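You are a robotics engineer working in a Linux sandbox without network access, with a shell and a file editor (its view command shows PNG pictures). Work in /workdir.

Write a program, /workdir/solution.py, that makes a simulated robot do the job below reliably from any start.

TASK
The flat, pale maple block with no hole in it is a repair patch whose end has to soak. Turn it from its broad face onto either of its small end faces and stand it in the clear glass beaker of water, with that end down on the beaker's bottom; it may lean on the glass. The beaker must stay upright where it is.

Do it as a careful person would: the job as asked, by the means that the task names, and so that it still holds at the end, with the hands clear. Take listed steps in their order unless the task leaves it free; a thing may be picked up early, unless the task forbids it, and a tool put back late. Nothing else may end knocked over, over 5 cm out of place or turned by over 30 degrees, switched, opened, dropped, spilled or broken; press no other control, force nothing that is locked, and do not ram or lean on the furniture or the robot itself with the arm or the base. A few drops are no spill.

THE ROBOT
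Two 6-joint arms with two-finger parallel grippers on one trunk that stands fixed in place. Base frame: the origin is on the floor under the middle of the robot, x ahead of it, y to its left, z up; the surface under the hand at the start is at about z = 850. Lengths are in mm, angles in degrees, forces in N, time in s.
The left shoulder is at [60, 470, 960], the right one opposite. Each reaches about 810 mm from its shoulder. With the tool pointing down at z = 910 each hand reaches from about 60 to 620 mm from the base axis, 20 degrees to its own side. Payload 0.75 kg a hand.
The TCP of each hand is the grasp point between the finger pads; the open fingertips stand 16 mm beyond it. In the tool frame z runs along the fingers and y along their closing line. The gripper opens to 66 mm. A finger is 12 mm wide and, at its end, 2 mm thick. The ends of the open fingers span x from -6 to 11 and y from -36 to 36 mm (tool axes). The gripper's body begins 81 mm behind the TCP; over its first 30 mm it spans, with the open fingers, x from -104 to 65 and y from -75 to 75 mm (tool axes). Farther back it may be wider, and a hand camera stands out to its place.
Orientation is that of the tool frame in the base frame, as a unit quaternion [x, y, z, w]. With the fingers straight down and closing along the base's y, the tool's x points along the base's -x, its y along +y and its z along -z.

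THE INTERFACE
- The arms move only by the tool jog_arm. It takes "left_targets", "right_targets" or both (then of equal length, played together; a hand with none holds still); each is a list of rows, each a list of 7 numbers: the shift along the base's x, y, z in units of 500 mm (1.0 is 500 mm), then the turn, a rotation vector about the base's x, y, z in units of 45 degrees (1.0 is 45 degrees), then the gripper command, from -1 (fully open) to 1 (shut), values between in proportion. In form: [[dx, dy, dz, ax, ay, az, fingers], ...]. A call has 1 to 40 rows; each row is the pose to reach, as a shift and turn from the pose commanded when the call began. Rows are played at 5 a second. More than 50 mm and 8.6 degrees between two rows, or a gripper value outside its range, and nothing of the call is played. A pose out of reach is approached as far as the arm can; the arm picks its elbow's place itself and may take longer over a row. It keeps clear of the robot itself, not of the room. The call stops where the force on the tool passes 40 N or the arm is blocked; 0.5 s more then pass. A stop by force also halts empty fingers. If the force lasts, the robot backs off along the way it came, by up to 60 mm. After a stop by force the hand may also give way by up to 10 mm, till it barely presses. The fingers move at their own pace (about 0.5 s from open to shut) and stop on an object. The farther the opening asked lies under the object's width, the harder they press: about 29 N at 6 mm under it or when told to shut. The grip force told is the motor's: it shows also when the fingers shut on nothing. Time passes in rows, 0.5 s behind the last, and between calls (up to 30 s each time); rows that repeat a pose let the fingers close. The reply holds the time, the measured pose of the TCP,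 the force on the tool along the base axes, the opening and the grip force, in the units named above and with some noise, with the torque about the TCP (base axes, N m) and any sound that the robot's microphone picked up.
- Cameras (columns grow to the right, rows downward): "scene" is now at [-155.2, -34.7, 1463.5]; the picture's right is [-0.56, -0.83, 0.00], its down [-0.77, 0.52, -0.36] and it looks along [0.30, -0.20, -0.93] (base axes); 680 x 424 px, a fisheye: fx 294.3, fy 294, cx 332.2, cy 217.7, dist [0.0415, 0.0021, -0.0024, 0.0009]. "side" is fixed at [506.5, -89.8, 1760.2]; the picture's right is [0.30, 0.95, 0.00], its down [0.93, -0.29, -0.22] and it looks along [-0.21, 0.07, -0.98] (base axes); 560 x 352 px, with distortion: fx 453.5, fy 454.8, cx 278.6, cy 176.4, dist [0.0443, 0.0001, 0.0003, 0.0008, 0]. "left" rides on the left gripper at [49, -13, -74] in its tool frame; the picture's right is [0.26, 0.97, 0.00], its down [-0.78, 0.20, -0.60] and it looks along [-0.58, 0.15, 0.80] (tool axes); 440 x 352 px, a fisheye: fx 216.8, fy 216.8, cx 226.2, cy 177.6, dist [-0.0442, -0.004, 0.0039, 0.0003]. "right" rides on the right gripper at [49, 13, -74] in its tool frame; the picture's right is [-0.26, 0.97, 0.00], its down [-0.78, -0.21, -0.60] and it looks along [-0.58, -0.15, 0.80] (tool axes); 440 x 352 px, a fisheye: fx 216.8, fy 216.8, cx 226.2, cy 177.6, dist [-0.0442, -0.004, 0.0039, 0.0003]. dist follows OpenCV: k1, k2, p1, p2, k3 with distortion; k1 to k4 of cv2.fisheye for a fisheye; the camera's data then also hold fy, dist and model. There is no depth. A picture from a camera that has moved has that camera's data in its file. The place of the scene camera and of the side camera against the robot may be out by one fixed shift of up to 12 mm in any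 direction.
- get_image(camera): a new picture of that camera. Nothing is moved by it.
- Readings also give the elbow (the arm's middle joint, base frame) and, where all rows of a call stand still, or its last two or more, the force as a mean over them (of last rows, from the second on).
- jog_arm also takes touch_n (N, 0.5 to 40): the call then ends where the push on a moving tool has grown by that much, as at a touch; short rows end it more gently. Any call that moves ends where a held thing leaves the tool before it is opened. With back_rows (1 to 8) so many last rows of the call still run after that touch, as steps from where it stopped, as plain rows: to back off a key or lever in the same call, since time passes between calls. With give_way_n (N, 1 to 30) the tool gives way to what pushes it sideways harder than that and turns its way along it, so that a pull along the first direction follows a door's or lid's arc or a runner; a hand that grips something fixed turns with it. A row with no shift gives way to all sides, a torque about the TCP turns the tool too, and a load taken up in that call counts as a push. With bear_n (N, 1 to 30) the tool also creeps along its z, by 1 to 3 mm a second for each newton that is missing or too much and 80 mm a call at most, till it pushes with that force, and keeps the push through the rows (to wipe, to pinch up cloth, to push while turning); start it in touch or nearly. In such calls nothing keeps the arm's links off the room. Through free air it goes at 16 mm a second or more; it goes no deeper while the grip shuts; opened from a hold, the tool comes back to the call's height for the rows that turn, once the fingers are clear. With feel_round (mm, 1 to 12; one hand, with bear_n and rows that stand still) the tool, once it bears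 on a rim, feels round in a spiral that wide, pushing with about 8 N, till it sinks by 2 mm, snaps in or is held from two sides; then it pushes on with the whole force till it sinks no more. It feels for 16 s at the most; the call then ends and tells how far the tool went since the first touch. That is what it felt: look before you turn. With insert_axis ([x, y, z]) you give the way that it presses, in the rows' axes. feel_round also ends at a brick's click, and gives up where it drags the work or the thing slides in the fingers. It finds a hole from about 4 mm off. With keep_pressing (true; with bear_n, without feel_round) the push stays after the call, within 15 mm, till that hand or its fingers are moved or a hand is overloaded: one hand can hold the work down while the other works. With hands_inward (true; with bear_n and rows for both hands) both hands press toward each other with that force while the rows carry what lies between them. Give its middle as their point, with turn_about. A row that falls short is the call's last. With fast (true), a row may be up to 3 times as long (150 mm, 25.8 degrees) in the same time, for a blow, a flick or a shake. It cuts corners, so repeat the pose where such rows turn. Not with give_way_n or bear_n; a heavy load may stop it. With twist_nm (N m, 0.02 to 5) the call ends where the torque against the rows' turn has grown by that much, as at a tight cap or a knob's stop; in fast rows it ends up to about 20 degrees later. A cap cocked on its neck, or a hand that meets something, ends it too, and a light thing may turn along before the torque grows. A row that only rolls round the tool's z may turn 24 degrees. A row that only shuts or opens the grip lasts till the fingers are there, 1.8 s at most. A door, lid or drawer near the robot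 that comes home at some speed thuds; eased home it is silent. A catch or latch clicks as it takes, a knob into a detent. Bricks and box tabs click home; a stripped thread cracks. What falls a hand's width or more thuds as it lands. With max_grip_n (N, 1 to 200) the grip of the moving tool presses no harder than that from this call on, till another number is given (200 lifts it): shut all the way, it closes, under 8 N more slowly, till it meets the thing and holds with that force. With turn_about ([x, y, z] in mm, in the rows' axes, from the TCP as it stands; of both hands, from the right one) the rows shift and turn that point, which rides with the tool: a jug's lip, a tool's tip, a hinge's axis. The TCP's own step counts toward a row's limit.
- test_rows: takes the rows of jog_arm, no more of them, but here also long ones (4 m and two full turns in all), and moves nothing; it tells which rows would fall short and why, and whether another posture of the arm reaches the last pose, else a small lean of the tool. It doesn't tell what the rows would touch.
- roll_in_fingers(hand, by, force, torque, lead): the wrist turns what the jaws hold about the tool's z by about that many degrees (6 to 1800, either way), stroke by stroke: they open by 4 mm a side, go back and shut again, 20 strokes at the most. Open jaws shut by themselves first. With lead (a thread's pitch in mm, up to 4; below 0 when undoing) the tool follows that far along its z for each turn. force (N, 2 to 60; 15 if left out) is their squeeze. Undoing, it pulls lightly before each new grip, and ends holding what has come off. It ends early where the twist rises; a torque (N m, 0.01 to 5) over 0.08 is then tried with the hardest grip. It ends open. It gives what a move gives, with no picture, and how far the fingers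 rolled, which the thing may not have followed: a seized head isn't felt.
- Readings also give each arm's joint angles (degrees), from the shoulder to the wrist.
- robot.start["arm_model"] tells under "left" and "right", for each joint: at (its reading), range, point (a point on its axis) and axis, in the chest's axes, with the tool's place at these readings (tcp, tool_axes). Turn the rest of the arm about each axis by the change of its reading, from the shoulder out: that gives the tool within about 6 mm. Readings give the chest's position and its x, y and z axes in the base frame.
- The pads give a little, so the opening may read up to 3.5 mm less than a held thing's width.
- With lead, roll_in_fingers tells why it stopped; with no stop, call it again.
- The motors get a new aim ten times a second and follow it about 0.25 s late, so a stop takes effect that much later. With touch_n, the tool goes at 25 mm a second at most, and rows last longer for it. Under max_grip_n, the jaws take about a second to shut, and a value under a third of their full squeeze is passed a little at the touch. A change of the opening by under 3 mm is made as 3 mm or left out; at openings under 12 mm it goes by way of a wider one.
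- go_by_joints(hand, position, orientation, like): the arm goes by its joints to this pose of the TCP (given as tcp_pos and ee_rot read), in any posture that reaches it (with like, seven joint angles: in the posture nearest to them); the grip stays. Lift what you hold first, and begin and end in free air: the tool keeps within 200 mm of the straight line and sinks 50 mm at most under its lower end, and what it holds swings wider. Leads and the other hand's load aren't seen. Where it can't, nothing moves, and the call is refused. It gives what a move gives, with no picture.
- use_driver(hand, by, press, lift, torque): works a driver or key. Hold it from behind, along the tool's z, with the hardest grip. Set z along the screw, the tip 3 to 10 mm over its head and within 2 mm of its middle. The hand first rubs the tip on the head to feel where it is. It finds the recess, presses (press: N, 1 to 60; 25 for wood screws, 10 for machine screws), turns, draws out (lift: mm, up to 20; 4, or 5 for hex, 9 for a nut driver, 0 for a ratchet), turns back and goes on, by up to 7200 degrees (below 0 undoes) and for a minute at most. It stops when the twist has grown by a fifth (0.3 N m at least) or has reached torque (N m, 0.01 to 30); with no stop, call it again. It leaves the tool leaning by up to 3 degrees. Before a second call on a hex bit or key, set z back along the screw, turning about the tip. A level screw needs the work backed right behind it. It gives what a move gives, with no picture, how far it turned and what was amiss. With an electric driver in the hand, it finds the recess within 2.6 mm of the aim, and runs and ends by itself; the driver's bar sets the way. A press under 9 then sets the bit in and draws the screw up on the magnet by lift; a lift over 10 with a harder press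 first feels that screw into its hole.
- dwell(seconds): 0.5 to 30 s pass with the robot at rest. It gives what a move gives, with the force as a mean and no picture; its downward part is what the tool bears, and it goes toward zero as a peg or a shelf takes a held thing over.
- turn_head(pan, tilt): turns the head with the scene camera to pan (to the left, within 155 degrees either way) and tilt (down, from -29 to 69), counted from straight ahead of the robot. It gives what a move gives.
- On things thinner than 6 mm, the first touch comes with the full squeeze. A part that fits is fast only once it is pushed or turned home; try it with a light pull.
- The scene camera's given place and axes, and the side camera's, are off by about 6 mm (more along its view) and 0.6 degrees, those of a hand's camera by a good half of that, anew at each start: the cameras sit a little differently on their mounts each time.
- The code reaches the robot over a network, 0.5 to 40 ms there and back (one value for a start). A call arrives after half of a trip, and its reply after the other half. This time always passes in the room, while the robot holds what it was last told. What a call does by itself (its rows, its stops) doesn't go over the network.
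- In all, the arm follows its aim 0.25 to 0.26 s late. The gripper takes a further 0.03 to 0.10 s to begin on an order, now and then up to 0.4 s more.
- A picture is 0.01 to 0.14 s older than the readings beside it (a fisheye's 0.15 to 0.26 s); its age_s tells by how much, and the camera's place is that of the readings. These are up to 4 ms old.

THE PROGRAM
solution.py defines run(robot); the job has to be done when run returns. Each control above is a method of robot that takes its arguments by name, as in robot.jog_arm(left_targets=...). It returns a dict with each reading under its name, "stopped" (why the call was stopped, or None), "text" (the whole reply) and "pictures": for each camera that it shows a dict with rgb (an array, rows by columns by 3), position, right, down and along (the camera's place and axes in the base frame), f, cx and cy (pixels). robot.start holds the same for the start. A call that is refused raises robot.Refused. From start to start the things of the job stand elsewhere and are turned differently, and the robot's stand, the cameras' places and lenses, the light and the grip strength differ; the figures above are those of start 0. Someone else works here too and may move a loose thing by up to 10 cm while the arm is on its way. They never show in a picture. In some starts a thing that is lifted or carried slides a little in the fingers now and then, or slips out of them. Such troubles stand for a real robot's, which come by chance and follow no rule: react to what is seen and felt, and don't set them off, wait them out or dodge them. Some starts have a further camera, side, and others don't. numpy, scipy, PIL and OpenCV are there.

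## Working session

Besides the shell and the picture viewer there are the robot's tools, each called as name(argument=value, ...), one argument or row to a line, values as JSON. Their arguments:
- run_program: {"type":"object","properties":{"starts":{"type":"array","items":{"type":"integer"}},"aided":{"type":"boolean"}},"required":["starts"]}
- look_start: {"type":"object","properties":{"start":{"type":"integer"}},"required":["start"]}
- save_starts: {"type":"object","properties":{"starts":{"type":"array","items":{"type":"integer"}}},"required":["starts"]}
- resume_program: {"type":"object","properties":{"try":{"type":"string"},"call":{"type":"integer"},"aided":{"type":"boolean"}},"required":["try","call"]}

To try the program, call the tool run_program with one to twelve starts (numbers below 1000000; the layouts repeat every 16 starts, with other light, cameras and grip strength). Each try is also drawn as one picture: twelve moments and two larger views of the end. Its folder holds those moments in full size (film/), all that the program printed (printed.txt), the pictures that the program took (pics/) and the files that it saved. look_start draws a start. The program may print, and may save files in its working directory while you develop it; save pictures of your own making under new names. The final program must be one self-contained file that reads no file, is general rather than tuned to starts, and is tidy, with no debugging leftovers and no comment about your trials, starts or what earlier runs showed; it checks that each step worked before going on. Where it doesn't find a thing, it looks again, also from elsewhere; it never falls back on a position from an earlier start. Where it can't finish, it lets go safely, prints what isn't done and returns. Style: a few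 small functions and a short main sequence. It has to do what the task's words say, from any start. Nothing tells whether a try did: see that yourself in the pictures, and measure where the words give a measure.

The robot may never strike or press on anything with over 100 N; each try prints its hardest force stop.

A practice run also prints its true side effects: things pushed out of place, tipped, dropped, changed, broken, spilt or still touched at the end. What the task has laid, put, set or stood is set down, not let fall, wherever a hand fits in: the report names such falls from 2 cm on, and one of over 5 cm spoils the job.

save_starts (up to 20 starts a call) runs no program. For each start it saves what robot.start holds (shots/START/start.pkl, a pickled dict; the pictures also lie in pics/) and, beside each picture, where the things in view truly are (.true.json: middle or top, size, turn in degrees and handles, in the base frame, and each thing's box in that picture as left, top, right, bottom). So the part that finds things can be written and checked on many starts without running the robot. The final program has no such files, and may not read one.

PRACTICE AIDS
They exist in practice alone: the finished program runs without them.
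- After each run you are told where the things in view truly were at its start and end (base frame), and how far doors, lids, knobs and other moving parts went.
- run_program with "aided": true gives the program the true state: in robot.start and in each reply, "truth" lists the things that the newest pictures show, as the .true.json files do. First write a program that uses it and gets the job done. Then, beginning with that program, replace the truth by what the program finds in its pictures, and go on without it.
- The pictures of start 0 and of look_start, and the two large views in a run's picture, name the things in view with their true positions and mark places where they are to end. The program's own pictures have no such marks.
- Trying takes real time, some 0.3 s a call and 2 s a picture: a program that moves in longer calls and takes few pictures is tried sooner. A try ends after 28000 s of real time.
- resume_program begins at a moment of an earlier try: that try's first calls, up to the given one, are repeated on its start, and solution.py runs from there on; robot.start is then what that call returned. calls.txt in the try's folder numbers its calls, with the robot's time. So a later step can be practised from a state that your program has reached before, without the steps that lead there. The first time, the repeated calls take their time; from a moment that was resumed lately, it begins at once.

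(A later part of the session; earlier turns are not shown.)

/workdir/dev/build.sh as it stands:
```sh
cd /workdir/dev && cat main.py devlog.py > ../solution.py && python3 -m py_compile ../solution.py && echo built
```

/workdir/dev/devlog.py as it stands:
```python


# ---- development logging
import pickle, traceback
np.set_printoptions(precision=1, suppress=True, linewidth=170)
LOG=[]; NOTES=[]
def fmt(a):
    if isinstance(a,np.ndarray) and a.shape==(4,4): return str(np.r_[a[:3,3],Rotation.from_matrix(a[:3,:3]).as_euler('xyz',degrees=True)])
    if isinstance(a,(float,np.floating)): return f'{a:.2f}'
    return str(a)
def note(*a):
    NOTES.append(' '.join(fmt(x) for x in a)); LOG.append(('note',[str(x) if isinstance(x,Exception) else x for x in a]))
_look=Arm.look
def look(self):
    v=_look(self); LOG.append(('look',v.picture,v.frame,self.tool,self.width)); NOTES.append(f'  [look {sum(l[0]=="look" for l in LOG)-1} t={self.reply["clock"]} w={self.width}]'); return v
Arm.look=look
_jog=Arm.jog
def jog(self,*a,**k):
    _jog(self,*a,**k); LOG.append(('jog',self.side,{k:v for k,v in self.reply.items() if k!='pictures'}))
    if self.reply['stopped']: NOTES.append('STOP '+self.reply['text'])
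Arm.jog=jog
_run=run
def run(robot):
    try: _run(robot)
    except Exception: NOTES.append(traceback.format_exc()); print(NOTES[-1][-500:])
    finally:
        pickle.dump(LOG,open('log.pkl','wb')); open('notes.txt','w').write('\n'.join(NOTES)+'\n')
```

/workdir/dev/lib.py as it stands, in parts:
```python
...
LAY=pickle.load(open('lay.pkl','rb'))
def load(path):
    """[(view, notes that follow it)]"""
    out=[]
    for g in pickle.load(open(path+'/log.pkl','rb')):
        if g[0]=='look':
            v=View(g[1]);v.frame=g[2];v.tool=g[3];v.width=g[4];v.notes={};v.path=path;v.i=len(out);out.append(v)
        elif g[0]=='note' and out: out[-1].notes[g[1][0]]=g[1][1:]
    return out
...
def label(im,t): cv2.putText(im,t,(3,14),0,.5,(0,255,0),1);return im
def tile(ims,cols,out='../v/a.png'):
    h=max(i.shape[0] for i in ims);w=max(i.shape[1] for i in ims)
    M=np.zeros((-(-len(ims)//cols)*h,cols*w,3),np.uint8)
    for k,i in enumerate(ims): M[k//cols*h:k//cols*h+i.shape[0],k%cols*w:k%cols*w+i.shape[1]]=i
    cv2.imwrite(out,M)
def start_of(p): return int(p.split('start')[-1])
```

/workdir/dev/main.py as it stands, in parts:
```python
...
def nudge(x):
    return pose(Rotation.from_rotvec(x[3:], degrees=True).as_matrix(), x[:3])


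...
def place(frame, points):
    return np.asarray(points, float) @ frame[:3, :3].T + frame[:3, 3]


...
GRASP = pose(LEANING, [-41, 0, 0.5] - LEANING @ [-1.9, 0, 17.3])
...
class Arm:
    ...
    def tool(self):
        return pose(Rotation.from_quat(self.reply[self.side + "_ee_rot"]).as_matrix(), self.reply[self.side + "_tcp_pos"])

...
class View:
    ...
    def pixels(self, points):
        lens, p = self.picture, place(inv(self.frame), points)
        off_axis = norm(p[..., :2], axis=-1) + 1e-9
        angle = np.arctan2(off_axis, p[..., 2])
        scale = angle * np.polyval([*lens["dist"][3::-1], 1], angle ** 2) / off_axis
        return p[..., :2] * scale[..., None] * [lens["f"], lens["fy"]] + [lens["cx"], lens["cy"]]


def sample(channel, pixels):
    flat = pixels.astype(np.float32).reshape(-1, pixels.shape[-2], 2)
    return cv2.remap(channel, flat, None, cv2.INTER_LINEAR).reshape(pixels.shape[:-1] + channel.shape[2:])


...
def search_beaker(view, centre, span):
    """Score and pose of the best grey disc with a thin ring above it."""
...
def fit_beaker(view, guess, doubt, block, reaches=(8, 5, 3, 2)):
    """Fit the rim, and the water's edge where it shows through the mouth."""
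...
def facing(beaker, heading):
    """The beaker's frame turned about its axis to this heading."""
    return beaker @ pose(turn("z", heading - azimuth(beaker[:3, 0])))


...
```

```bash
cd /workdir; sed -n 1,340p dev/main.py
```

```text
"""Stand the maple patch on its end in the beaker of water.

Poses are 4 x 4 matrices in the base frame (mm). The block's frame has x along its length, away from
the gripped end, and z out of the face that the hand camera sees. The beaker's frame stands in the
middle of its foot, with x toward the spout.
"""
import cv2
import numpy as np
from numpy.linalg import inv, norm
from scipy.optimize import least_squares
from scipy.spatial.transform import Rotation

TABLE = 850.0
HALF = np.array([55.0, 30.0, 6.0])              # half the block's size
RIM_R, RIM_Z, FLOOR_Z = 35.5, 94.0, 4.0         # the beaker
WATER_R, WATER_Z, SPOUT = 33.0, 24.0, 3.7
WORKPLACE = np.array([430.0, -20.0, TABLE])

UPPER_ARM, FOREARM, HAND, ELBOW_BEND = 305.9, 300.0, 200.0, 11.31
JOINT_RANGE = np.array([[-175, -104, 2, -175, -105, -175], [175, 70, 178, 175, 126, 175]])
OPEN, SHUT = -1.0, 1.0


class Trouble(Exception):
    """A step did not work."""


# ---------------------------------------------------------------- geometry

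def pose(turn=np.eye(3), at=(0, 0, 0)):
    matrix = np.eye(4)
    matrix[:3, :3], matrix[:3, 3] = turn, at
    return matrix


def turn(axes, degrees):
    return Rotation.from_euler(axes, degrees, degrees=True).as_matrix()


def shift(x=0.0, y=0.0, z=0.0):
    return pose(at=(x, y, z))


def nudge(x):
    return pose(Rotation.from_rotvec(x[3:], degrees=True).as_matrix(), x[:3])


def change(a, b):
    """Shift and rotation vector that lead from pose a to pose b."""
    return np.r_[b[:3, 3] - a[:3, 3], Rotation.from_matrix(b[:3, :3] @ a[:3, :3].T).as_rotvec(degrees=True)]


def place(frame, points):
    return np.asarray(points, float) @ frame[:3, :3].T + frame[:3, 3]


def azimuth(vector):
    return np.degrees(np.arctan2(vector[1], vector[0]))


# The tool in the block's frame. It leans, so that it is still above the bench when the block hangs.
LEANING = turn("y", 180 - 22)
GRASP = pose(LEANING, [-41, 0, 0.5] - LEANING @ [-1.9, 0, 17.3])
HANGING = turn("y", 90) @ turn("x", 180)
CORNERS = HALF * [[x, y, z] for x in (-1, 1) for y in (-1, 1) for z in (-1, 1)]
GRIPPER = np.array([[x, y, z]
                    for z, back, front, wide in ((17, -2, 11, 36), (-15, -12, 18, 48), (-48, -24, 25, 62),
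                                                 (-81, -104, 65, 75), (-130, -104, 65, 75))
                    for x in np.linspace(back, front, 7) for y in np.linspace(-wide, wide, 7)])


# ---------------------------------------------------------------- the arm

class Arm:
    """One arm, moved along paths in its joints with their friction made up for."""

    def __init__(self, robot, side):
        self.robot, self.side, self.reply = robot, side, robot.start
        self.sense = 1 if side == "right" else -1
        self.shoulder = np.array([60.0, -470.0 * self.sense, 960.0])
        self.grip = OPEN
        self.strain = np.zeros(6)       # how far the command is ahead of each joint
        self.mount = None               # the hand camera in the tool frame
        self.held = None                # the block in the tool frame

    @property
    def tool(self):
        return pose(Rotation.from_quat(self.reply[self.side + "_ee_rot"]).as_matrix(), self.reply[self.side + "_tcp_pos"])

    @property
    def block(self):
        return self.tool @ self.held

    @property
    def width(self):
        return self.reply[self.side + "_width"]

    @property
    def holding(self):
        return self.grip == SHUT and abs(self.width - 2 * HALF[1]) < 4.5

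    @property
    def joints(self):
        read = np.delete(self.reply[self.side + "_joint angles"], 2)
        exact = self.solve(self.tool, read)
        return exact if exact is not None and np.abs(exact - read).max() < 0.6 else read

    def forward(self, q):
        swivel = turn("z", self.sense * q[0])
        upper, fore = swivel @ turn("y", q[1] + ELBOW_BEND), swivel @ turn("y", q[1] + q[2])
        hand = fore @ turn("ZYZ", q[3:] * [self.sense, 1, self.sense])
        return pose(hand, self.shoulder + UPPER_ARM * upper[:, 2] + FOREARM * fore[:, 2] + HAND * hand[:, 2])

    def wrist(self, tool):
        return tool[:3, 3] - HAND * tool[:3, 2] - self.shoulder

    def solve(self, tool, like=None):
        """Joint angles for a tool pose, or None where it is out of reach."""
        wrist = self.wrist(tool)
        span = norm(wrist)
        if not 100 < span < UPPER_ARM + FOREARM:
            return None
        spread = (UPPER_ARM ** 2 - FOREARM ** 2) / span
        pitch, above, below = np.degrees(np.arccos(
            [wrist[2] / span, (span + spread) / (2 * UPPER_ARM), (span - spread) / (2 * FOREARM)]))
        fore = turn("ZY", [azimuth(wrist), pitch + below])
        hand = Rotation.from_matrix(fore.T @ tool[:3, :3]).as_euler("ZYZ", degrees=True) * [self.sense, 1, self.sense]
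        arm = [self.sense * azimuth(wrist), pitch - above - ELBOW_BEND, above + below + ELBOW_BEND]
        both = np.r_[arm, hand], np.r_[arm, (hand * [1, -1, 1] + [0, 180, 0]) % 360 - 180]
        return both[0] if like is None else min(both, key=lambda q: np.abs(q - like).sum())

    def ease(self, *tools):
        """Degrees that these poses leave to a joint's end, a straight elbow or a straight wrist."""
        postures = [self.solve(tool) for tool in tools]
        if any(q is None for q in postures):
            return -np.inf
        return min(min(*(q - JOINT_RANGE[0]), *(JOINT_RANGE[1] - q), q[2] - 20, q[4] - 8) for q in postures)

    def within_reach(self, tool):
        """The pose, drawn level toward the shoulder as far as the arm needs it."""
        wrist = self.wrist(tool)
        beyond = max(0, 1 - np.sqrt(585 ** 2 - wrist[2] ** 2) / norm(wrist[:2]))
        return shift(*(-beyond * wrist[:2])) @ tool

    def dead_band(self, q):
        return np.array([0.15, 0.45 + 0.0016 * norm(self.wrist(self.forward(q))[:2]), 0.45, 0.12, 0.25, 0.15])

    def follow(self, curve):
        """Go along curve(t), joint angles for t from 0 to 1, and end with the joints relaxed."""
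        poses = [self.forward(curve(t)) for t in np.linspace(0, 1, 21)]
        steps = np.array([change(a, b) for a, b in zip(poses, poses[1:])])
        count = int(20 * max(norm(steps[:, :3], axis=1).max() / 20, norm(steps[:, 3:], axis=1).max() / 3.5)) + 3
        if count > 36:
            self.follow(lambda t: curve(t / 2))
            return self.follow(lambda t: curve(0.5 + t / 2) + (1 - t) * (self.joints - curve(0.5)))
        start = self.joints
        path = [curve(t) for t in (1 - np.cos(np.linspace(0, np.pi, count + 1)[1:])) / 2]
        ways, anchor = np.zeros((count, 6)), start
        for i, q in enumerate(path):
            moving = np.abs(q - anchor) > 0.06
            ways[i], anchor = np.where(moving, np.sign(q - anchor), ways[i - 1]), np.where(moving, q, anchor)
        for i in reversed(range(count - 1)):
            ways[i] = np.where(ways[i] == 0, ways[i + 1], ways[i])
        aims = [start + 0.8 * ways[0] * self.dead_band(start)] + [q + way * self.dead_band(q) for q, way in zip(path, ways)]
        commanded = self.forward(start + self.strain)
        self.jog([change(commanded, self.forward(q)) for q in aims + aims[-1:] * 2 + path[-1:]])
        band, end = self.dead_band(start), self.joints
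        LOG.append(('follow', self.side, start, self.strain, path[-1], ways[-1], end, band, self.holding, self.reply[self.side+'_force'], self.reply[self.side+'_ft_torque']))
        self.strain = np.where((end - start) * ways[-1] > 0.1, 0, np.clip(path[-1] - end, -band, band))
        if self.reply["stopped"]:
            raise Trouble(f"the arm was stopped ({self.reply['stopped']})")

    def jog(self, changes):
        rows = [[*(c[:3] / 500).tolist(), *(c[3:] / 45).tolist(), self.grip] for c in changes]
        self.reply = self.robot.jog_arm(**{self.side + "_targets": rows})

    def posture(self, tool, like=None):
        q = self.solve(tool, like)
        if q is None:
            raise Trouble("a pose is out of reach")
        return q

    def line(self, goal):
        start, like = self.tool, self.joints
        way = change(start, goal)
        self.follow(lambda t: self.posture(pose(nudge(t * way)[:3, :3] @ start[:3, :3], start[:3, 3] + t * way[:3]), like))

    def swing(self, goal, load=GRIPPER):
        """Go by the joints, in an arc that keeps the hand and its load above the beaker."""
        start, end = self.joints, self.posture(goal)

        def arc(rise):
            return lambda t: start + t * (end - start) - [0, rise * np.sin(np.pi * t), 0, 0, 0, 0]

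        def lowest(curve, times):
            return min(place(self.forward(curve(t)), load)[:, 2].min() for t in times)

        floor = min(TABLE + RIM_Z + 45, lowest(arc(0), (0, 1)) - 5)
        self.follow(arc(next((r for r in range(0, 30, 2) if lowest(arc(r), np.linspace(0, 1, 25)) > floor), 30)))

    def rise(self, height):
        """Go straight up until the TCP is so high above the bench."""
        if self.tool[2, 3] < TABLE + height - 10:
            self.line(self.within_reach(shift(z=TABLE + height - self.tool[2, 3]) @ self.tool))

    def park(self):
        self.rise(200)
        self.swing(pose(turn("y", 180), [280, -430 * self.sense, 1150]))

    def fingers(self, grip):
        self.grip = grip
        self.jog(np.zeros((5, 6)))

    def look(self):
        view = View(self.robot.get_image(camera=self.side)["pictures"][self.side])
        if self.mount is not None:
            view.frame = self.tool @ self.mount
        return view


# ---------------------------------------------------------------- pictures

class View:
    """A fisheye picture with its camera's pose and the colour channels that the searches use."""

    def __init__(self, picture):
        self.picture = picture
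        axes = np.column_stack([picture["right"], picture["down"], picture["along"]])
        self.frame = pose(Rotation.from_matrix(axes).as_matrix(), picture["position"])
        self.rgb = picture["rgb"].astype(np.float32)
        red, self.green, blue = np.moveaxis(np.log(cv2.GaussianBlur(self.rgb, (0, 0), 0.7) + 8), -1, 0)
        self.warm = red - blue                      # low in water
        self.pale = 1.2 * self.green - red          # higher on maple than on the bench
        bench = (self.warm > 0.3) & (red > 4.35)
        bench_red, bench_warm = (np.median(c[bench]) if bench.any() else 0 for c in (red, self.warm))
        self.lit = ((red > bench_red - 1.1) & (self.green < red + 0.1)).astype(np.float32)
        self.wood = cv2.erode(((self.warm > 0.12) & (red > bench_red - 0.75)).astype(np.float32), np.ones((3, 3)))
        self.maple = self.wood * (self.warm > MW * bench_warm) * (red > bench_red - MR)

    def pixels(self, points):
        lens, p = self.picture, place(inv(self.frame), points)
        off_axis = norm(p[..., :2], axis=-1) + 1e-9
        angle = np.arctan2(off_axis, p[..., 2])
        scale = angle * np.polyval([*lens["dist"][3::-1], 1], angle ** 2) / off_axis
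        return p[..., :2] * scale[..., None] * [lens["f"], lens["fy"]] + [lens["cx"], lens["cy"]]


def sample(channel, pixels):
    flat = pixels.astype(np.float32).reshape(-1, pixels.shape[-2], 2)
    return cv2.remap(channel, flat, None, cv2.INTER_LINEAR).reshape(pixels.shape[:-1] + channel.shape[2:])


# Coarse searches, in maps of the bench as seen from above

CELL = 2.0
MW,MR,DK,MINW=0.6,0.35,0.6,1.



def map_points(centre, span, height):
    ticks = np.arange(-span, span + 1, CELL)
    x, y = np.meshgrid(centre[0] + ticks, centre[1] + ticks)
    return np.stack([x, y, np.full_like(x, TABLE + height)], -1)


def beside(values, offset):
    """The map's values at this offset (mm) from each cell."""
    return np.roll(values, -np.round(np.asarray(offset)[::-1] / CELL).astype(int), (0, 1))


def best_cell(score, border):
    inner = score[border:-border, border:-border]
    row, column = np.add(np.unravel_index(inner.argmax(), inner.shape), border)
    return float(score[row, column]), row, column


def search_block(view, centre, span):
    """Score and pose of the best rectangle of the block's size that is paler than the wood round it."""
    points = map_points(centre, span + 60, 2 * HALF[2])
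    pixels, size, found = view.pixels(points), len(points), []
    maps, middle = [sample(c, pixels) for c in (view.pale, view.wood, view.maple)], (size - 1) / 2
    for angle in range(0, 180, 5):
        warp = cv2.getRotationMatrix2D((middle, middle), angle, 1)
        pale, wood, maple = (cv2.warpAffine(m, warp, (size, size)) for m in maps)
        sides = []
        for out in np.array([[1, 0], [-1, 0], [0, 1], [0, -1]]):
            step = np.clip((beside(pale, -3 * out) - beside(pale, 3 * out)) / 0.06, -1, 1)
            edge = 0.15 + beside(wood, -5 * out) * (DK - 0.15 + beside(wood, 3 * out) * (step - DK))
            edge = cv2.dilate(cv2.blur(edge, (1, 25) if out[0] else (49, 1)), np.ones((1, 3) if out[0] else (3, 1)))
            sides.append(beside(edge, out * HALF[:2]))
        filled = np.clip(cv2.blur(maple, (51, 27)) - 0.8, -1, 0)
        score, row, column = best_cell((2 * np.mean(sides, 0) + MINW*np.min(sides, 0)) / (2+MINW) + 2 * filled, 30)
        found.append((score, pose(turn("z", angle), [centre[0], centre[1], TABLE + HALF[2]])
                      @ shift((column - middle) * CELL, (row - middle) * CELL)))
    return max(found, key=lambda f: f[0])


def search_beaker(view, centre, span):
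    """Score and pose of the best grey disc with a thin ring above it."""
    points = map_points(centre, span + 40, 0)
    low, high = view.pixels(points + [0, 0, 29.5]), view.pixels(points + [0, 0, RIM_Z])
    warm, lit, green = sample(view.warm, low), sample(view.lit, low), sample(view.green, high)
    water, rim, block = [], [], np.ones((3, 3))
    for angle in np.radians(np.arange(0, 360, 15)):
        out = np.array([np.cos(angle), np.sin(angle)])
        step = np.clip((beside(warm, 36 * out) - beside(warm, 26 * out)) / 0.15, -1, 1)
        water.append(0.3 + beside(lit, 36 * out) * (step - 0.3))
        inner, outer = (beside(green, r * out) - beside(green, 34.2 * out) for r in (29.2, 39.2))
        line = np.maximum(np.minimum(inner, outer), 0.5 * np.minimum(-inner, -outer))
        rim.append(cv2.dilate(np.clip(line / 0.1, 0, 1), block))
    lit = cv2.blur(lit, (21, 21)) ** 2
    score, row, column = best_cell(np.clip(np.mean(water, 0), 0, 1) * np.sqrt(cv2.dilate(np.mean(rim, 0), block)) * lit, 20)
    return score, pose(at=points[row, column])


# Fine fits of a thing's edges. A model is a set of strokes: a few points along an edge, and the same
# points moved outward. A cue rates places across each stroke for how much they look like that edge.

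def strokes(a, b, count, outward, points=8):
    along = np.linspace(a, b, count * points).reshape(count, points, 3)
    return np.stack([along, along + outward], 1)


def ring(radius, height, count, spout=0.0):
    angle = np.linspace(-np.pi, np.pi, 3 * count, endpoint=False).reshape(count, 3, 1)
    out = np.concatenate([np.cos(angle), np.sin(angle), 0 * angle], -1)
    along = radius * out + [0, 0, height] + spout * np.exp(-np.abs(angle / 0.215) ** 1.5) * (out + [0, 0, 0.27])
    return np.stack([along, along + out], 1)


def block_edges(ends, clear_of_fingers):
    length, width, thick = HALF
    return np.concatenate(
        [strokes([x * length, 3 - width, z * thick], [x * length, width - 3, z * thick], 4, [x, 0, z]) for x, z in ends]
        + [strokes([clear_of_fingers - length, y * width, thick], [length - 3, y * width, thick], 6, [0, y, 0]) for y in (-1, 1)])


def finger_edges(width):
    edges = []
    for side in (1, -1):
```

```bash
cd /workdir; sed -n 340,700p dev/main.py
```

```text
    for side in (1, -1):
        front, back = np.array([[x, side * (width / 2 + 0.5), 17.3] for x in (8.1, -1.9)])
        inner, outer, corner = np.array([[-0.35, 0.09 * side, -1], [0.21, 0.42 * side, -1], front + [0, 1.6 * side, 0]])
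        edges += [strokes(front - [2, 0, 0], back + [2, 0, 0], 2, [0, 0, 1]),
                  strokes(back + 2 * inner, back + 26 * inner, 4, [-1, 0, 0]),
                  strokes(corner + 2 * outer, corner + 20 * outer, 4, [1, 0, 0])]
    return np.concatenate(edges)


LYING_EDGES = block_edges([(-1, 1), (1, 1)], 3)
HELD_EDGES = block_edges([(-1, 1), (-1, -1), (1, 1)], 18)
RIM_EDGES, WATER_EDGES = ring(RIM_R, RIM_Z, 48, SPOUT), ring(WATER_R, WATER_Z, 24)


def rising(channel, across, gap=2):
    profile = sample(channel, across).mean(1)
    return np.roll(profile, -gap, 1) - np.roll(profile, gap, 1)


def darker_inside(view, across):
    return np.tanh(rising(view.rgb, across)[..., 1] / 50)


def finger_cue(view, across):
    return rising(view.rgb, across)[..., 0] / 200


def greyer_inside(view, across):
    return np.tanh(rising(view.warm, across) / 0.1)


def paler_inside(view, across):
    wood = sample(view.wood, across).mean(1)
    edge = 0.25 * rising(view.pale, across, 6) - rising(view.pale, across)
    return np.tanh(edge / 0.03) * np.roll(wood, 4, 1) * (1 + np.roll(wood, -4, 1)) / 2 + edge


def any_edge(view, across):
    return np.tanh(np.hypot(norm(rising(view.rgb, across), axis=-1) / 45, rising(view.pale, across) / 0.04))


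def snap(view, frame, model, cue, reach):
    """For each stroke: the nearest good edge within reach (pixels), its normal and its strength."""
    pixels, outside = np.moveaxis(view.pixels(place(frame, model)), 1, 0)
    normal = np.gradient(pixels, axis=1)[..., ::-1] * [1, -1]
    normal *= np.sign(np.sum(normal * (outside - pixels), (1, 2), keepdims=True)) / (norm(normal, axis=-1, keepdims=True) + 1e-9)
    offsets = np.arange(-reach - 5, reach + 5.01, 0.5)
    rating, offsets = cue(view, pixels[:, :, None] + normal[:, :, None] * offsets[:, None])[:, 9:-9], offsets[10:-10]
    before, here, after = rating[:, :-2], rating[:, 1:-1], rating[:, 2:]
    peaks = np.where((here >= before) & (here > after), np.clip(here, 0, None), 0)
    best = np.arange(len(model)), np.argmax(peaks * np.exp(-0.5 * (offsets / reach) ** 2), 1)
    between = np.clip(0.25 * (before - after)[best] / ((before - 2 * here + after)[best] - 1e-9), -0.25, 0.25)
    return pixels + normal * (offsets[best[1]] + between)[:, None, None], normal, np.minimum(peaks[best], 1)


def fit(view, guess, doubt, parts, start=np.zeros(6), reaches=(8, 5, 3, 2)):
    """Quality (0 to 1) and pose of the fit of (model, cue) parts; doubt is the guess's, in mm and degrees."""
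    x, doubt, points = start, np.asarray(doubt, float), np.concatenate([model[:, 0] for model, _ in parts])
    for reach in reaches:
        edges, normal, weight = map(np.concatenate, zip(*(snap(view, guess @ nudge(x), *part, reach) for part in parts)))

        def misses(x):
            return np.sum((view.pixels(place(guess @ nudge(x), points)) - edges) * normal, -1).mean(1)

        def residuals(x, scale=max(reach / 4, 0.5)):
            miss = misses(x) / scale
            return np.r_[weight * np.sign(miss) * scale * np.sqrt(np.log1p(miss ** 2)) / 0.3, x / doubt]

        x = least_squares(residuals, x, x_scale=doubt, max_nfev=12).x
    return float(np.mean(weight * np.exp(-misses(x) ** 2))), guess @ nudge(x)


def best(fits):
    return max(fits, key=lambda f: f[0])


def behind_block(view, block, points):
    eye = place(inv(block), view.frame[:3, 3])
    rays = place(inv(block), points) - eye
    near, far = np.sort([(-HALF - 1.5 - eye) / rays, (HALF + 1.5 - eye) / rays], 0)
    return near.max(-1) < np.minimum(far.min(-1), 1)


def fit_lying(view, guess, doubt):
    rough = fit(view, guess, doubt, [(LYING_EDGES, paler_inside)], reaches=(14, 8, 4, 2))[1]
    return fit(view, rough, doubt, [(HELD_EDGES, any_edge)], reaches=(3, 2))


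def fit_held(view, guess):
    """Fit the block in the fingers, where it may have slid and tipped a little."""
    slides = [np.zeros(6)] + [np.array([x, 0, z - 0.8 * tip, 0, tip, 0]) for x in (-4, 4) for z in (-3, 3) for tip in (-8, 0, 8)]
    return best(fit(view, guess, [6, 1.5, 6, 1, 8, 1], [(HELD_EDGES, any_edge)], slide, (12, 6, 3, 2)) for slide in slides)


def fit_beaker(view, guess, doubt, block, reaches=(8, 5, 3, 2)):
    """Fit the rim, and the water's edge where it shows through the mouth."""
    eye, shore = place(inv(guess), view.frame[:3, 3]), WATER_EDGES[:, 0, 1]
    at_rim = shore + (eye - shore) * (RIM_Z - WATER_Z) / (eye[2] - WATER_Z)
    parts = (RIM_EDGES, darker_inside), (WATER_EDGES[norm(at_rim[:, :2], axis=1) < RIM_R - 4.5], greyer_inside)
    parts = [(model[~behind_block(view, block, place(guess, model[:, 0, 1]))], cue) for model, cue in parts]
    parts = [part for part in parts if len(part[0])]
    return fit(view, guess, doubt, parts, reaches=reaches) if parts else (0.0, guess)


def face_spout(view, beaker):
    """The beaker's frame turned to where the rim's dark line bulges out."""
    plain, bulging = (ring(RIM_R - 1, RIM_Z, 48, spout)[:, 0] for spout in (0, SPOUT))

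    def evidence(frame):
        return np.sum(sample(view.green, view.pixels(place(frame, plain))) - sample(view.green, view.pixels(place(frame, bulging))))

    return max((beaker @ pose(turn("z", angle)) for angle in range(360)), key=evidence)


# ---------------------------------------------------------------- the job

def calibrate(arm):
    """Find how the hand camera sits, from the open fingers in its picture."""
    view, parts = arm.look(), [(finger_edges(arm.width), finger_cue)]
    quality, tool = best(fit(view, arm.tool, [3, 3, 3, 0.25, 0.25, 0.25], parts, np.array([x, y, 0, 0, 0, 0.0]), (12, 6, 3, 2))
                         for x in (-3, 3) for y in (-4, 4))
    note('fingers', quality, change(np.eye(4), inv(arm.tool) @ tool))
    arm.mount = inv(tool) @ view.frame


def survey(robot, arm):
    """Rough poses of the block and the beaker, by the head's camera."""
    blocks, beakers = [], []
    for pan, tilt in (0, 50), (-20, 60), (20, 60):
        robot.turn_head(pan=pan, tilt=tilt)
        view = View(robot.get_image(camera="scene")["pictures"]["scene"])
        blocks.append(search_block(view, WORKPLACE, 300))
        beakers.append(search_beaker(view, WORKPLACE, 300))
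        note('survey', blocks[-1][0], blocks[-1][1][:2, 3], beakers[-1][0], beakers[-1][1][:2, 3])
        if best(blocks)[0] > 0.7 and best(beakers)[0] > 0.5:
            break
        arm.park()
    return best(blocks)[1], best(beakers)[1]


def choose_end(arm, block, beaker):
    """The block's pose counted from the end that the arm takes with most room."""
    def merit(end):
        hull = place(inv(beaker) @ end @ GRASP, GRIPPER)
        room = np.maximum(norm(hull[:, :2], axis=1) - RIM_R, hull[:, 2] - RIM_Z).min()
        swivel = norm(change(arm.tool, end @ GRASP)[3:])
        return min(arm.ease(end @ GRASP, end @ shift(z=60) @ GRASP), room, 25) + (180 - swivel) / 30

    merit, end = best((merit(end), end) for end in (block, block @ pose(turn("z", 180))))
    note('end', merit)
    if merit < 0:
        raise Trouble("neither end of the block can be reached")
    return end


def hover(arm, block, beaker):
    """Come over the block and find it with the hand camera."""
    block = choose_end(arm, block, beaker)
    for _ in range(4):
        arm.swing(arm.within_reach(block @ shift(x=-25, z=130) @ GRASP))
        if arm.mount is None:
            calibrate(arm)
        view = arm.look()
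        score, found = search_block(view, block[:3, 3], 140)
        found = choose_end(arm, found, beaker)
        quality, found = fit_lying(view, found, [10, 10, 15, 3, 3, 4])
        note('hover', score, quality, found)
        if score < 0.45:
            raise Trouble("the block is not where it was seen")
        off, block = change(block, found), found
        if norm(off[:2]) < 45 and abs(off[5]) < 25:
            return block
    raise Trouble("the block does not lie still")


def pick(arm, block):
    """Lower the open fingers round the block's end, looking at every step, and grip it."""
    heights = [60, 30, 14, 0]
    for _ in range(12):
        goal = shift(z=heights[0]) @ GRASP
        arm.line(block @ goal)
        quality, block = fit_lying(arm.look(), block, [4, 4, 4, 1, 1, 1.5])
        off = change(goal, inv(block) @ arm.tool)
        note('pick', heights[0], quality, off)
        if quality < 0.55:
            raise Trouble("the block has moved")
        if heights[0] == 0 and off[2] > 5:
            heights.insert(0, 14)
        elif heights[0] > 14 or np.all(np.abs(off[:3]) < ([4, 1.8, 4] if heights[0] else [2.5, 3, 1.5])):
            heights.pop(0)
        if not heights:
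            break
    else:
        raise Trouble("the fingers do not come round the block")
    arm.fingers(SHUT)
    if not arm.holding:
        raise Trouble("the fingers missed the block")
    arm.held = inv(GRASP)


def check_hold(arm, view):
    """Measure anew how the block sits in the fingers."""
    if not arm.holding:
        raise Trouble("the block slipped out")
    quality, block = fit_held(view, arm.block)
    note('held', quality, change(np.eye(4), GRASP @ inv(arm.tool) @ block))
    if quality < 0.5:
        raise Trouble("the block has shifted in the fingers")
    arm.held = inv(arm.tool) @ block


def facing(beaker, heading):
    """The beaker's frame turned about its axis to this heading."""
    return beaker @ pose(turn("z", heading - azimuth(beaker[:3, 0])))


def hanging(arm, frame, height, swung=0):
    """The tool pose that hangs the block on the frame's axis, its lower end so high."""
    return frame @ pose(turn("y", -swung) @ HANGING, [0, 0, height + 2 * HALF[0]]) @ shift(HALF[0]) @ inv(arm.held)


def peeking(arm, frame):
    """The block above the beaker, its end swung out of the camera's way."""
    return hanging(arm, frame, RIM_Z + 45, swung=16)


def choose_heading(arm, beaker, headings):
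    def merit(heading):
        frame = facing(beaker, heading)
        poses = peeking(arm, frame), hanging(arm, frame, RIM_Z + 25), hanging(arm, frame, 0)
        return min(arm.ease(*poses), 30) + (180 - norm(change(arm.tool, poses[1])[3:])) / 30

    merit, heading = best((merit(heading), heading) for heading in headings)
    note('heading', merit, heading - azimuth(beaker[:3, 3] - arm.shoulder))
    if merit < 0:
        raise Trouble("the beaker is out of reach")
    return heading


def carry(arm, beaker):
    """Turn the block upright and bring it over the beaker; gives the beaker's pose as seen from there."""
    arm.line(shift(z=25) @ arm.tool)
    check_hold(arm, arm.look())
    arm.rise(170)
    for last in (False, False, True):
        heading = choose_heading(arm, beaker, azimuth(beaker[:3, 3] - arm.shoulder) + np.arange(-50, 51, 5))
        arm.swing(peeking(arm, facing(beaker, heading)), np.r_[GRIPPER, place(arm.held, CORNERS)])
        view = arm.look()
        check_hold(arm, view)
        score, found = search_beaker(view, beaker[:3, 3], 140)
        found = fit_beaker(view, found, [10, 10, 15, 3, 3, 0.1], arm.block)[1]
        quality, found = fit_beaker(view, face_spout(view, found), [5, 5, 10, 3, 3, 1], arm.block, (4, 2))
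        note('peek', score, quality, found)
        if quality < 0.4:
            raise Trouble("the beaker is not where it was seen")
        moved, beaker = norm((found - beaker)[:2, 3]), found
        if moved < 50 and (last or not behind_block(view, arm.block, place(beaker, RIM_EDGES[:, 0])).any()):
            return beaker
    raise Trouble("the beaker does not stand still")


def step_to(arm, beaker, heading, height):
    """Move the block's end to a height on the beaker's axis; gives the beaker, and the end's place in it."""
    arm.line(hanging(arm, facing(beaker, heading), height))
    view = arm.look()
    if height > RIM_Z - 20:
        check_hold(arm, view)
    quality, beaker = fit_beaker(view, beaker, [4, 4, 4, 0.7, 0.7, 1], arm.block)
    block = inv(facing(beaker, heading)) @ arm.block
    note('insert', height, quality, place(block, [HALF[0], 0, 0]), block[:2, 0] * 57.3, beaker[:2, 2] * 57.3,
         place(beaker, [0, 0, 94]), arm.reply[arm.side + '_force'])
    if quality < 0.3:
        raise Trouble("the beaker has moved")
    return beaker, place(block, [HALF[0], 0, 0])


def enter(arm, beaker, heading):
    """Line the block's end up with the mouth and put it in."""
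    beaker, _ = step_to(arm, beaker, heading, RIM_Z + 25)
    for _ in range(14):
        beaker, (ahead, aside, height) = step_to(arm, beaker, heading, RIM_Z + 7)
        if abs(aside) < 1.2 and abs(ahead) < 3:
            beaker, (ahead, aside, height) = step_to(arm, beaker, heading, RIM_Z - 12)
            if height < RIM_Z - 5:
                return beaker
            beaker, _ = step_to(arm, beaker, heading, RIM_Z + 15)
    raise Trouble("the block does not go into the beaker")


def lower(arm, beaker, heading):
    """Let the block down to the beaker's bottom."""
    for height in 55, 25:
        beaker, _ = step_to(arm, beaker, heading, height)
    for _ in range(4):
        beaker, (_, _, height) = step_to(arm, beaker, heading, FLOOR_Z - 2)
        if height < FLOOR_Z + 2.5:
            return beaker
    note('trouble', 'short of the bottom')
    return beaker


def run(robot):
    arm, other = Arm(robot, "right"), Arm(robot, "left")
    other.park()
    for _ in range(5):
        try:
            block, beaker = survey(robot, arm)
            pick(arm, hover(arm, block, beaker))
            beaker = carry(arm, beaker)
            heading = choose_heading(arm, beaker, azimuth(beaker[:3, 0]) + np.arange(15, 360, 30))
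            beaker = lower(arm, enter(arm, beaker, heading), heading)
            arm.fingers(OPEN)
            arm.look()
            arm.line(shift(z=45) @ arm.tool)
            arm.look()
            return
        except Trouble as trouble:
            note('trouble', trouble)
            if arm.holding:
                raise
            arm.fingers(OPEN)
            arm.look()
            arm.park()
```

```bash
cd /workdir/dev; cat t23.py; echo ------; cat t24.py; echo -----; cat ../runs/009_start5/notes.txt; python3 -c "
import pickle
L=pickle.load(open('lay.pkl','rb'))
for k in L: print(k,L[k])
" | head -40
```

```text
exec(open('lib.py').read())
# mean profiles across the rim by azimuth relative to the camera
V=[v for p in sorted(glob.glob('../runs/009_*')) for v in load(p) if 'peek' in v.notes]
ims=[]
for v in V:
    K=v.notes['peek'][2];K=upright(K,azimuth(v.tool[:3,2]))
    a=np.radians(np.arange(-180,180,1.));r=np.arange(26,44,.15)
    P=np.stack([r[:,None]*np.cos(a),r[:,None]*np.sin(a),94+0*r[:,None]*a],-1)
    im=sample(v.rgb,v.pixels(place(K,P)))[...,::-1].astype(np.uint8).copy();im[63,::6]=255;ims.append(label(cv2.resize(im,None,fx=2,fy=1.3),v.path[8:]))
tile(ims,2)
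------
exec(open('lib.py').read())
for p in sorted(glob.glob('../runs/009_*'))+['../runs/008_start1','../runs/008_start4']:
    for v in load(p):
        if 'peek' in v.notes:
            B=v.tool@inv(GRASP)@nudge(v.notes['held'][1])
            score,K=search_beaker(v,v.notes['peek'][2][:3,3],140)
            K=fit_beaker(v,K,[10,10,15,3,3,.1],B)[1];K=face_spout(v,K);a=azimuth(K[:3,0])
            q,K=fit_beaker(v,K,[5,5,10,3,3,1],B,(4,2));t=LAY[start_of(p)%16][3]
            print(p,round(score,2),round(q,2),round((a-t)%360-180),round((azimuth(K[:3,0])-t)%360-180),K[:2,2]*57.3,v.notes['peek'][2][:2,2]*57.3)
-----
survey 1.00 [ 383.4 -139.3] 0.66 [450. 110.]
end 28.88
  [look 0 t=12.9 w=65.9]
fingers 0.66 [ 0.2  0.2  3.4  0.   0.  -0.1]
  [look 1 t=12.9 w=65.9]
hover 1.00 0.95 [ 385.  -134.7  854.    -0.2    0.3  121.7]
end 30.94
  [look 2 t=15.7 w=65.9]
pick 60 0.89 [-1.4 -2.6 -3.4 -0.7  0.  -0.2]
  [look 3 t=17.9 w=65.9]
pick 30 0.14 [ 5.4  6.7 -2.5  0.3  0.2 -0.9]
trouble the block has moved
end 30.98
  [look 4 t=22.7 w=65.9]
hover 1.00 0.98 [ 332.9 -186.   854.2   -0.3    0.2  125.4]
end 30.88
end 30.88
  [look 5 t=25.5 w=65.9]
hover 0.99 0.93 [ 331.4 -184.4  854.3   -0.1    0.2  125.7]
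end 30.98
  [look 6 t=28.2 w=65.9]
pick 60 0.92 [ 2.9  0.4 -0.9 -0.4 -0.2 -0.2]
  [look 7 t=30.5 w=65.9]
pick 30 0.92 [ 1.5 -0.7  1.2 -0.2  0.1  0. ]
  [look 8 t=32.5 w=65.9]
pick 14 0.90 [ 0.3  0.5  0.3  0.4  0.  -0.2]
  [look 9 t=34.5 w=65.9]
pick 0 0.84 [ 1.   0.1 -0.7 -0.5  0.4 -0.3]
  [look 10 t=38.4 w=59.1]
held 0.81 [ 1.2  0.6  0.2  0.2 -0.1  0.4]
heading 22.87 -30.00
  [look 11 t=63.4 w=59.1]
held 0.81 [-0.1  1.3  2.1  0.2 -0.3  0.7]
peek 0.85 0.73 [449.4 107.1 846.2  -1.3  -2.2  41.4]
  [look 12 t=66.3 w=59.1]
held 0.85 [ 0.6  1.1  0.5 -0.   0.7  0.3]
insert 119.00 0.76 [  2.   -2.5 117.1] [0.  1.1] [-3.8 -0.2] [445.9 108.2 943.5] [-5.0, -13.3, -5.8]
  [look 13 t=68.3 w=59.1]
held 0.86 [0.4 1.3 0.7 0.1 0.7 0.5]
insert 101.00 0.84 [ -1.4  -3.4 102.3] [ 0.  -0.1] [-3.9 -0. ] [445.9 108.3 941.3] [-3.8, -11.0, -4.4]
  [look 14 t=70.4 w=59.1]
held 0.88 [0.1 1.5 1.  0.  0.8 0.4]
insert 101.00 0.81 [ -0.    3.3 102.3] [-0.1  0.5] [-4.1  0. ] [446.2 107.8 941.7] [-0.9, -4.1, -2.0]
  [look 15 t=72.4 w=59.1]
held 0.87 [0.4 1.2 0.8 0.1 0.7 0.6]
insert 101.00 0.84 [ 0.2 -3.2 99.9] [-0.3  0.4] [-4.6  0.7] [445.6 108.7 942.3] [-1.6, -2.3, -2.0]
  [look 16 t=74.5 w=59.1]
held 0.87 [0.1 1.4 0.9 0.  0.8 0.4]
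insert 101.00 0.82 [  1.1   3.5 102.3] [ 1.2 -1.2] [-3.3 -0.3] [446.2 108.1 941.7] [-1.5, -5.3, -4.3]
  [look 17 t=76.5 w=59.1]
held 0.83 [ 0.3  1.3  0.8 -0.1  0.8  0.3]
insert 101.00 0.84 [ 0.3 -0.4 98.7] [-0.3  0.1] [-3.4 -0.3] [446.2 108.7 942.2] [-0.5, 1.7, -2.3]
  [look 18 t=78.5 w=59.1]
held 0.90 [-0.2  1.5  1.1  0.1  0.9  0.7]
insert 82.00 0.89 [-0.5 -1.2 85. ] [-0.1 -0.6] [-3.3 -0.7] [445.2 108.7 940.9] [-3.1, -8.2, -4.1]
  [look 19 t=80.8 w=59.1]
insert 55 0.87 [-1.8 -2.1 54.3] [-0.   0.5] [-3.6 -0.3] [444.6 109.3 941.3] [-4.9, -12.5, -3.5]
  [look 20 t=83.0 w=59.1]
insert 25 0.89 [-0.6 -1.3 26.7] [ 0.2 -0.1] [-3.4 -0.2] [444.7 111.1 940.9] [-2.1, -5.7, -1.5]
  [look 21 t=85.4 w=59.2]
insert 3.00 0.76 [ 3.  -1.4  7. ] [3.2 0.1] [-0.8  1. ] [446.  112.7 939.9] [-0.4, -0.8, -0.1]
  [look 22 t=87.4 w=65.9]
  [look 23 t=89.7 w=65.9]Traceback (most recent call last):
  File "<string>", line 4, in <module>
    for k in L: print(k,L[k])
                        ~^^^
TypeError: list indices must be integers or slices, not tuple
```

```bash
cd /workdir/dev; sh build.sh; cat > t25.py <<'E'
exec(open('lib.py').read())
print(LAY[:3])
V=[v for p in sorted(glob.glob('../runs/009_*'))+['../runs/008_start1','../runs/008_start4'] for v in load(p) if 'peek' in v.notes]
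ims=[]
for v in V:
    B=v.tool@inv(GRASP)@nudge(v.notes['held'][1])
    score,K=search_beaker(v,v.notes['peek'][2][:3,3],140)
    K=fit_beaker(v,K,[10,10,15,3,3,.1],B)[1]
    t=LAY[start_of(v.path)%16][3]+180
    K=facing(K,t)
    a=np.radians(np.arange(-180,180,1.));r=np.arange(26,44,.15)
    P=np.stack([r[:,None]*np.cos(a),r[:,None]*np.sin(a),94+0*r[:,None]*a],-1)
    im=sample(v.rgb,v.pixels(place(K,P)))[...,::-1].astype(np.uint8).copy();im[63,::6]=255;ims.append(label(cv2.resize(im,None,fx=2,fy=1.3),v.path[8:]))
tile(ims,2)
E
python3 t25.py
```

```text
built
[([368.0, -114.0, 856.0], -30.0, [530.0, -28.0, 897.0], 76.0), ([395.0, -110.0, 856.0], 84.0, [376.0, 80.0, 897.0], 74.0), ([323.0, -94.0, 856.0], 178.0, [425.0, 91.0, 897.0], 70.0)]
```

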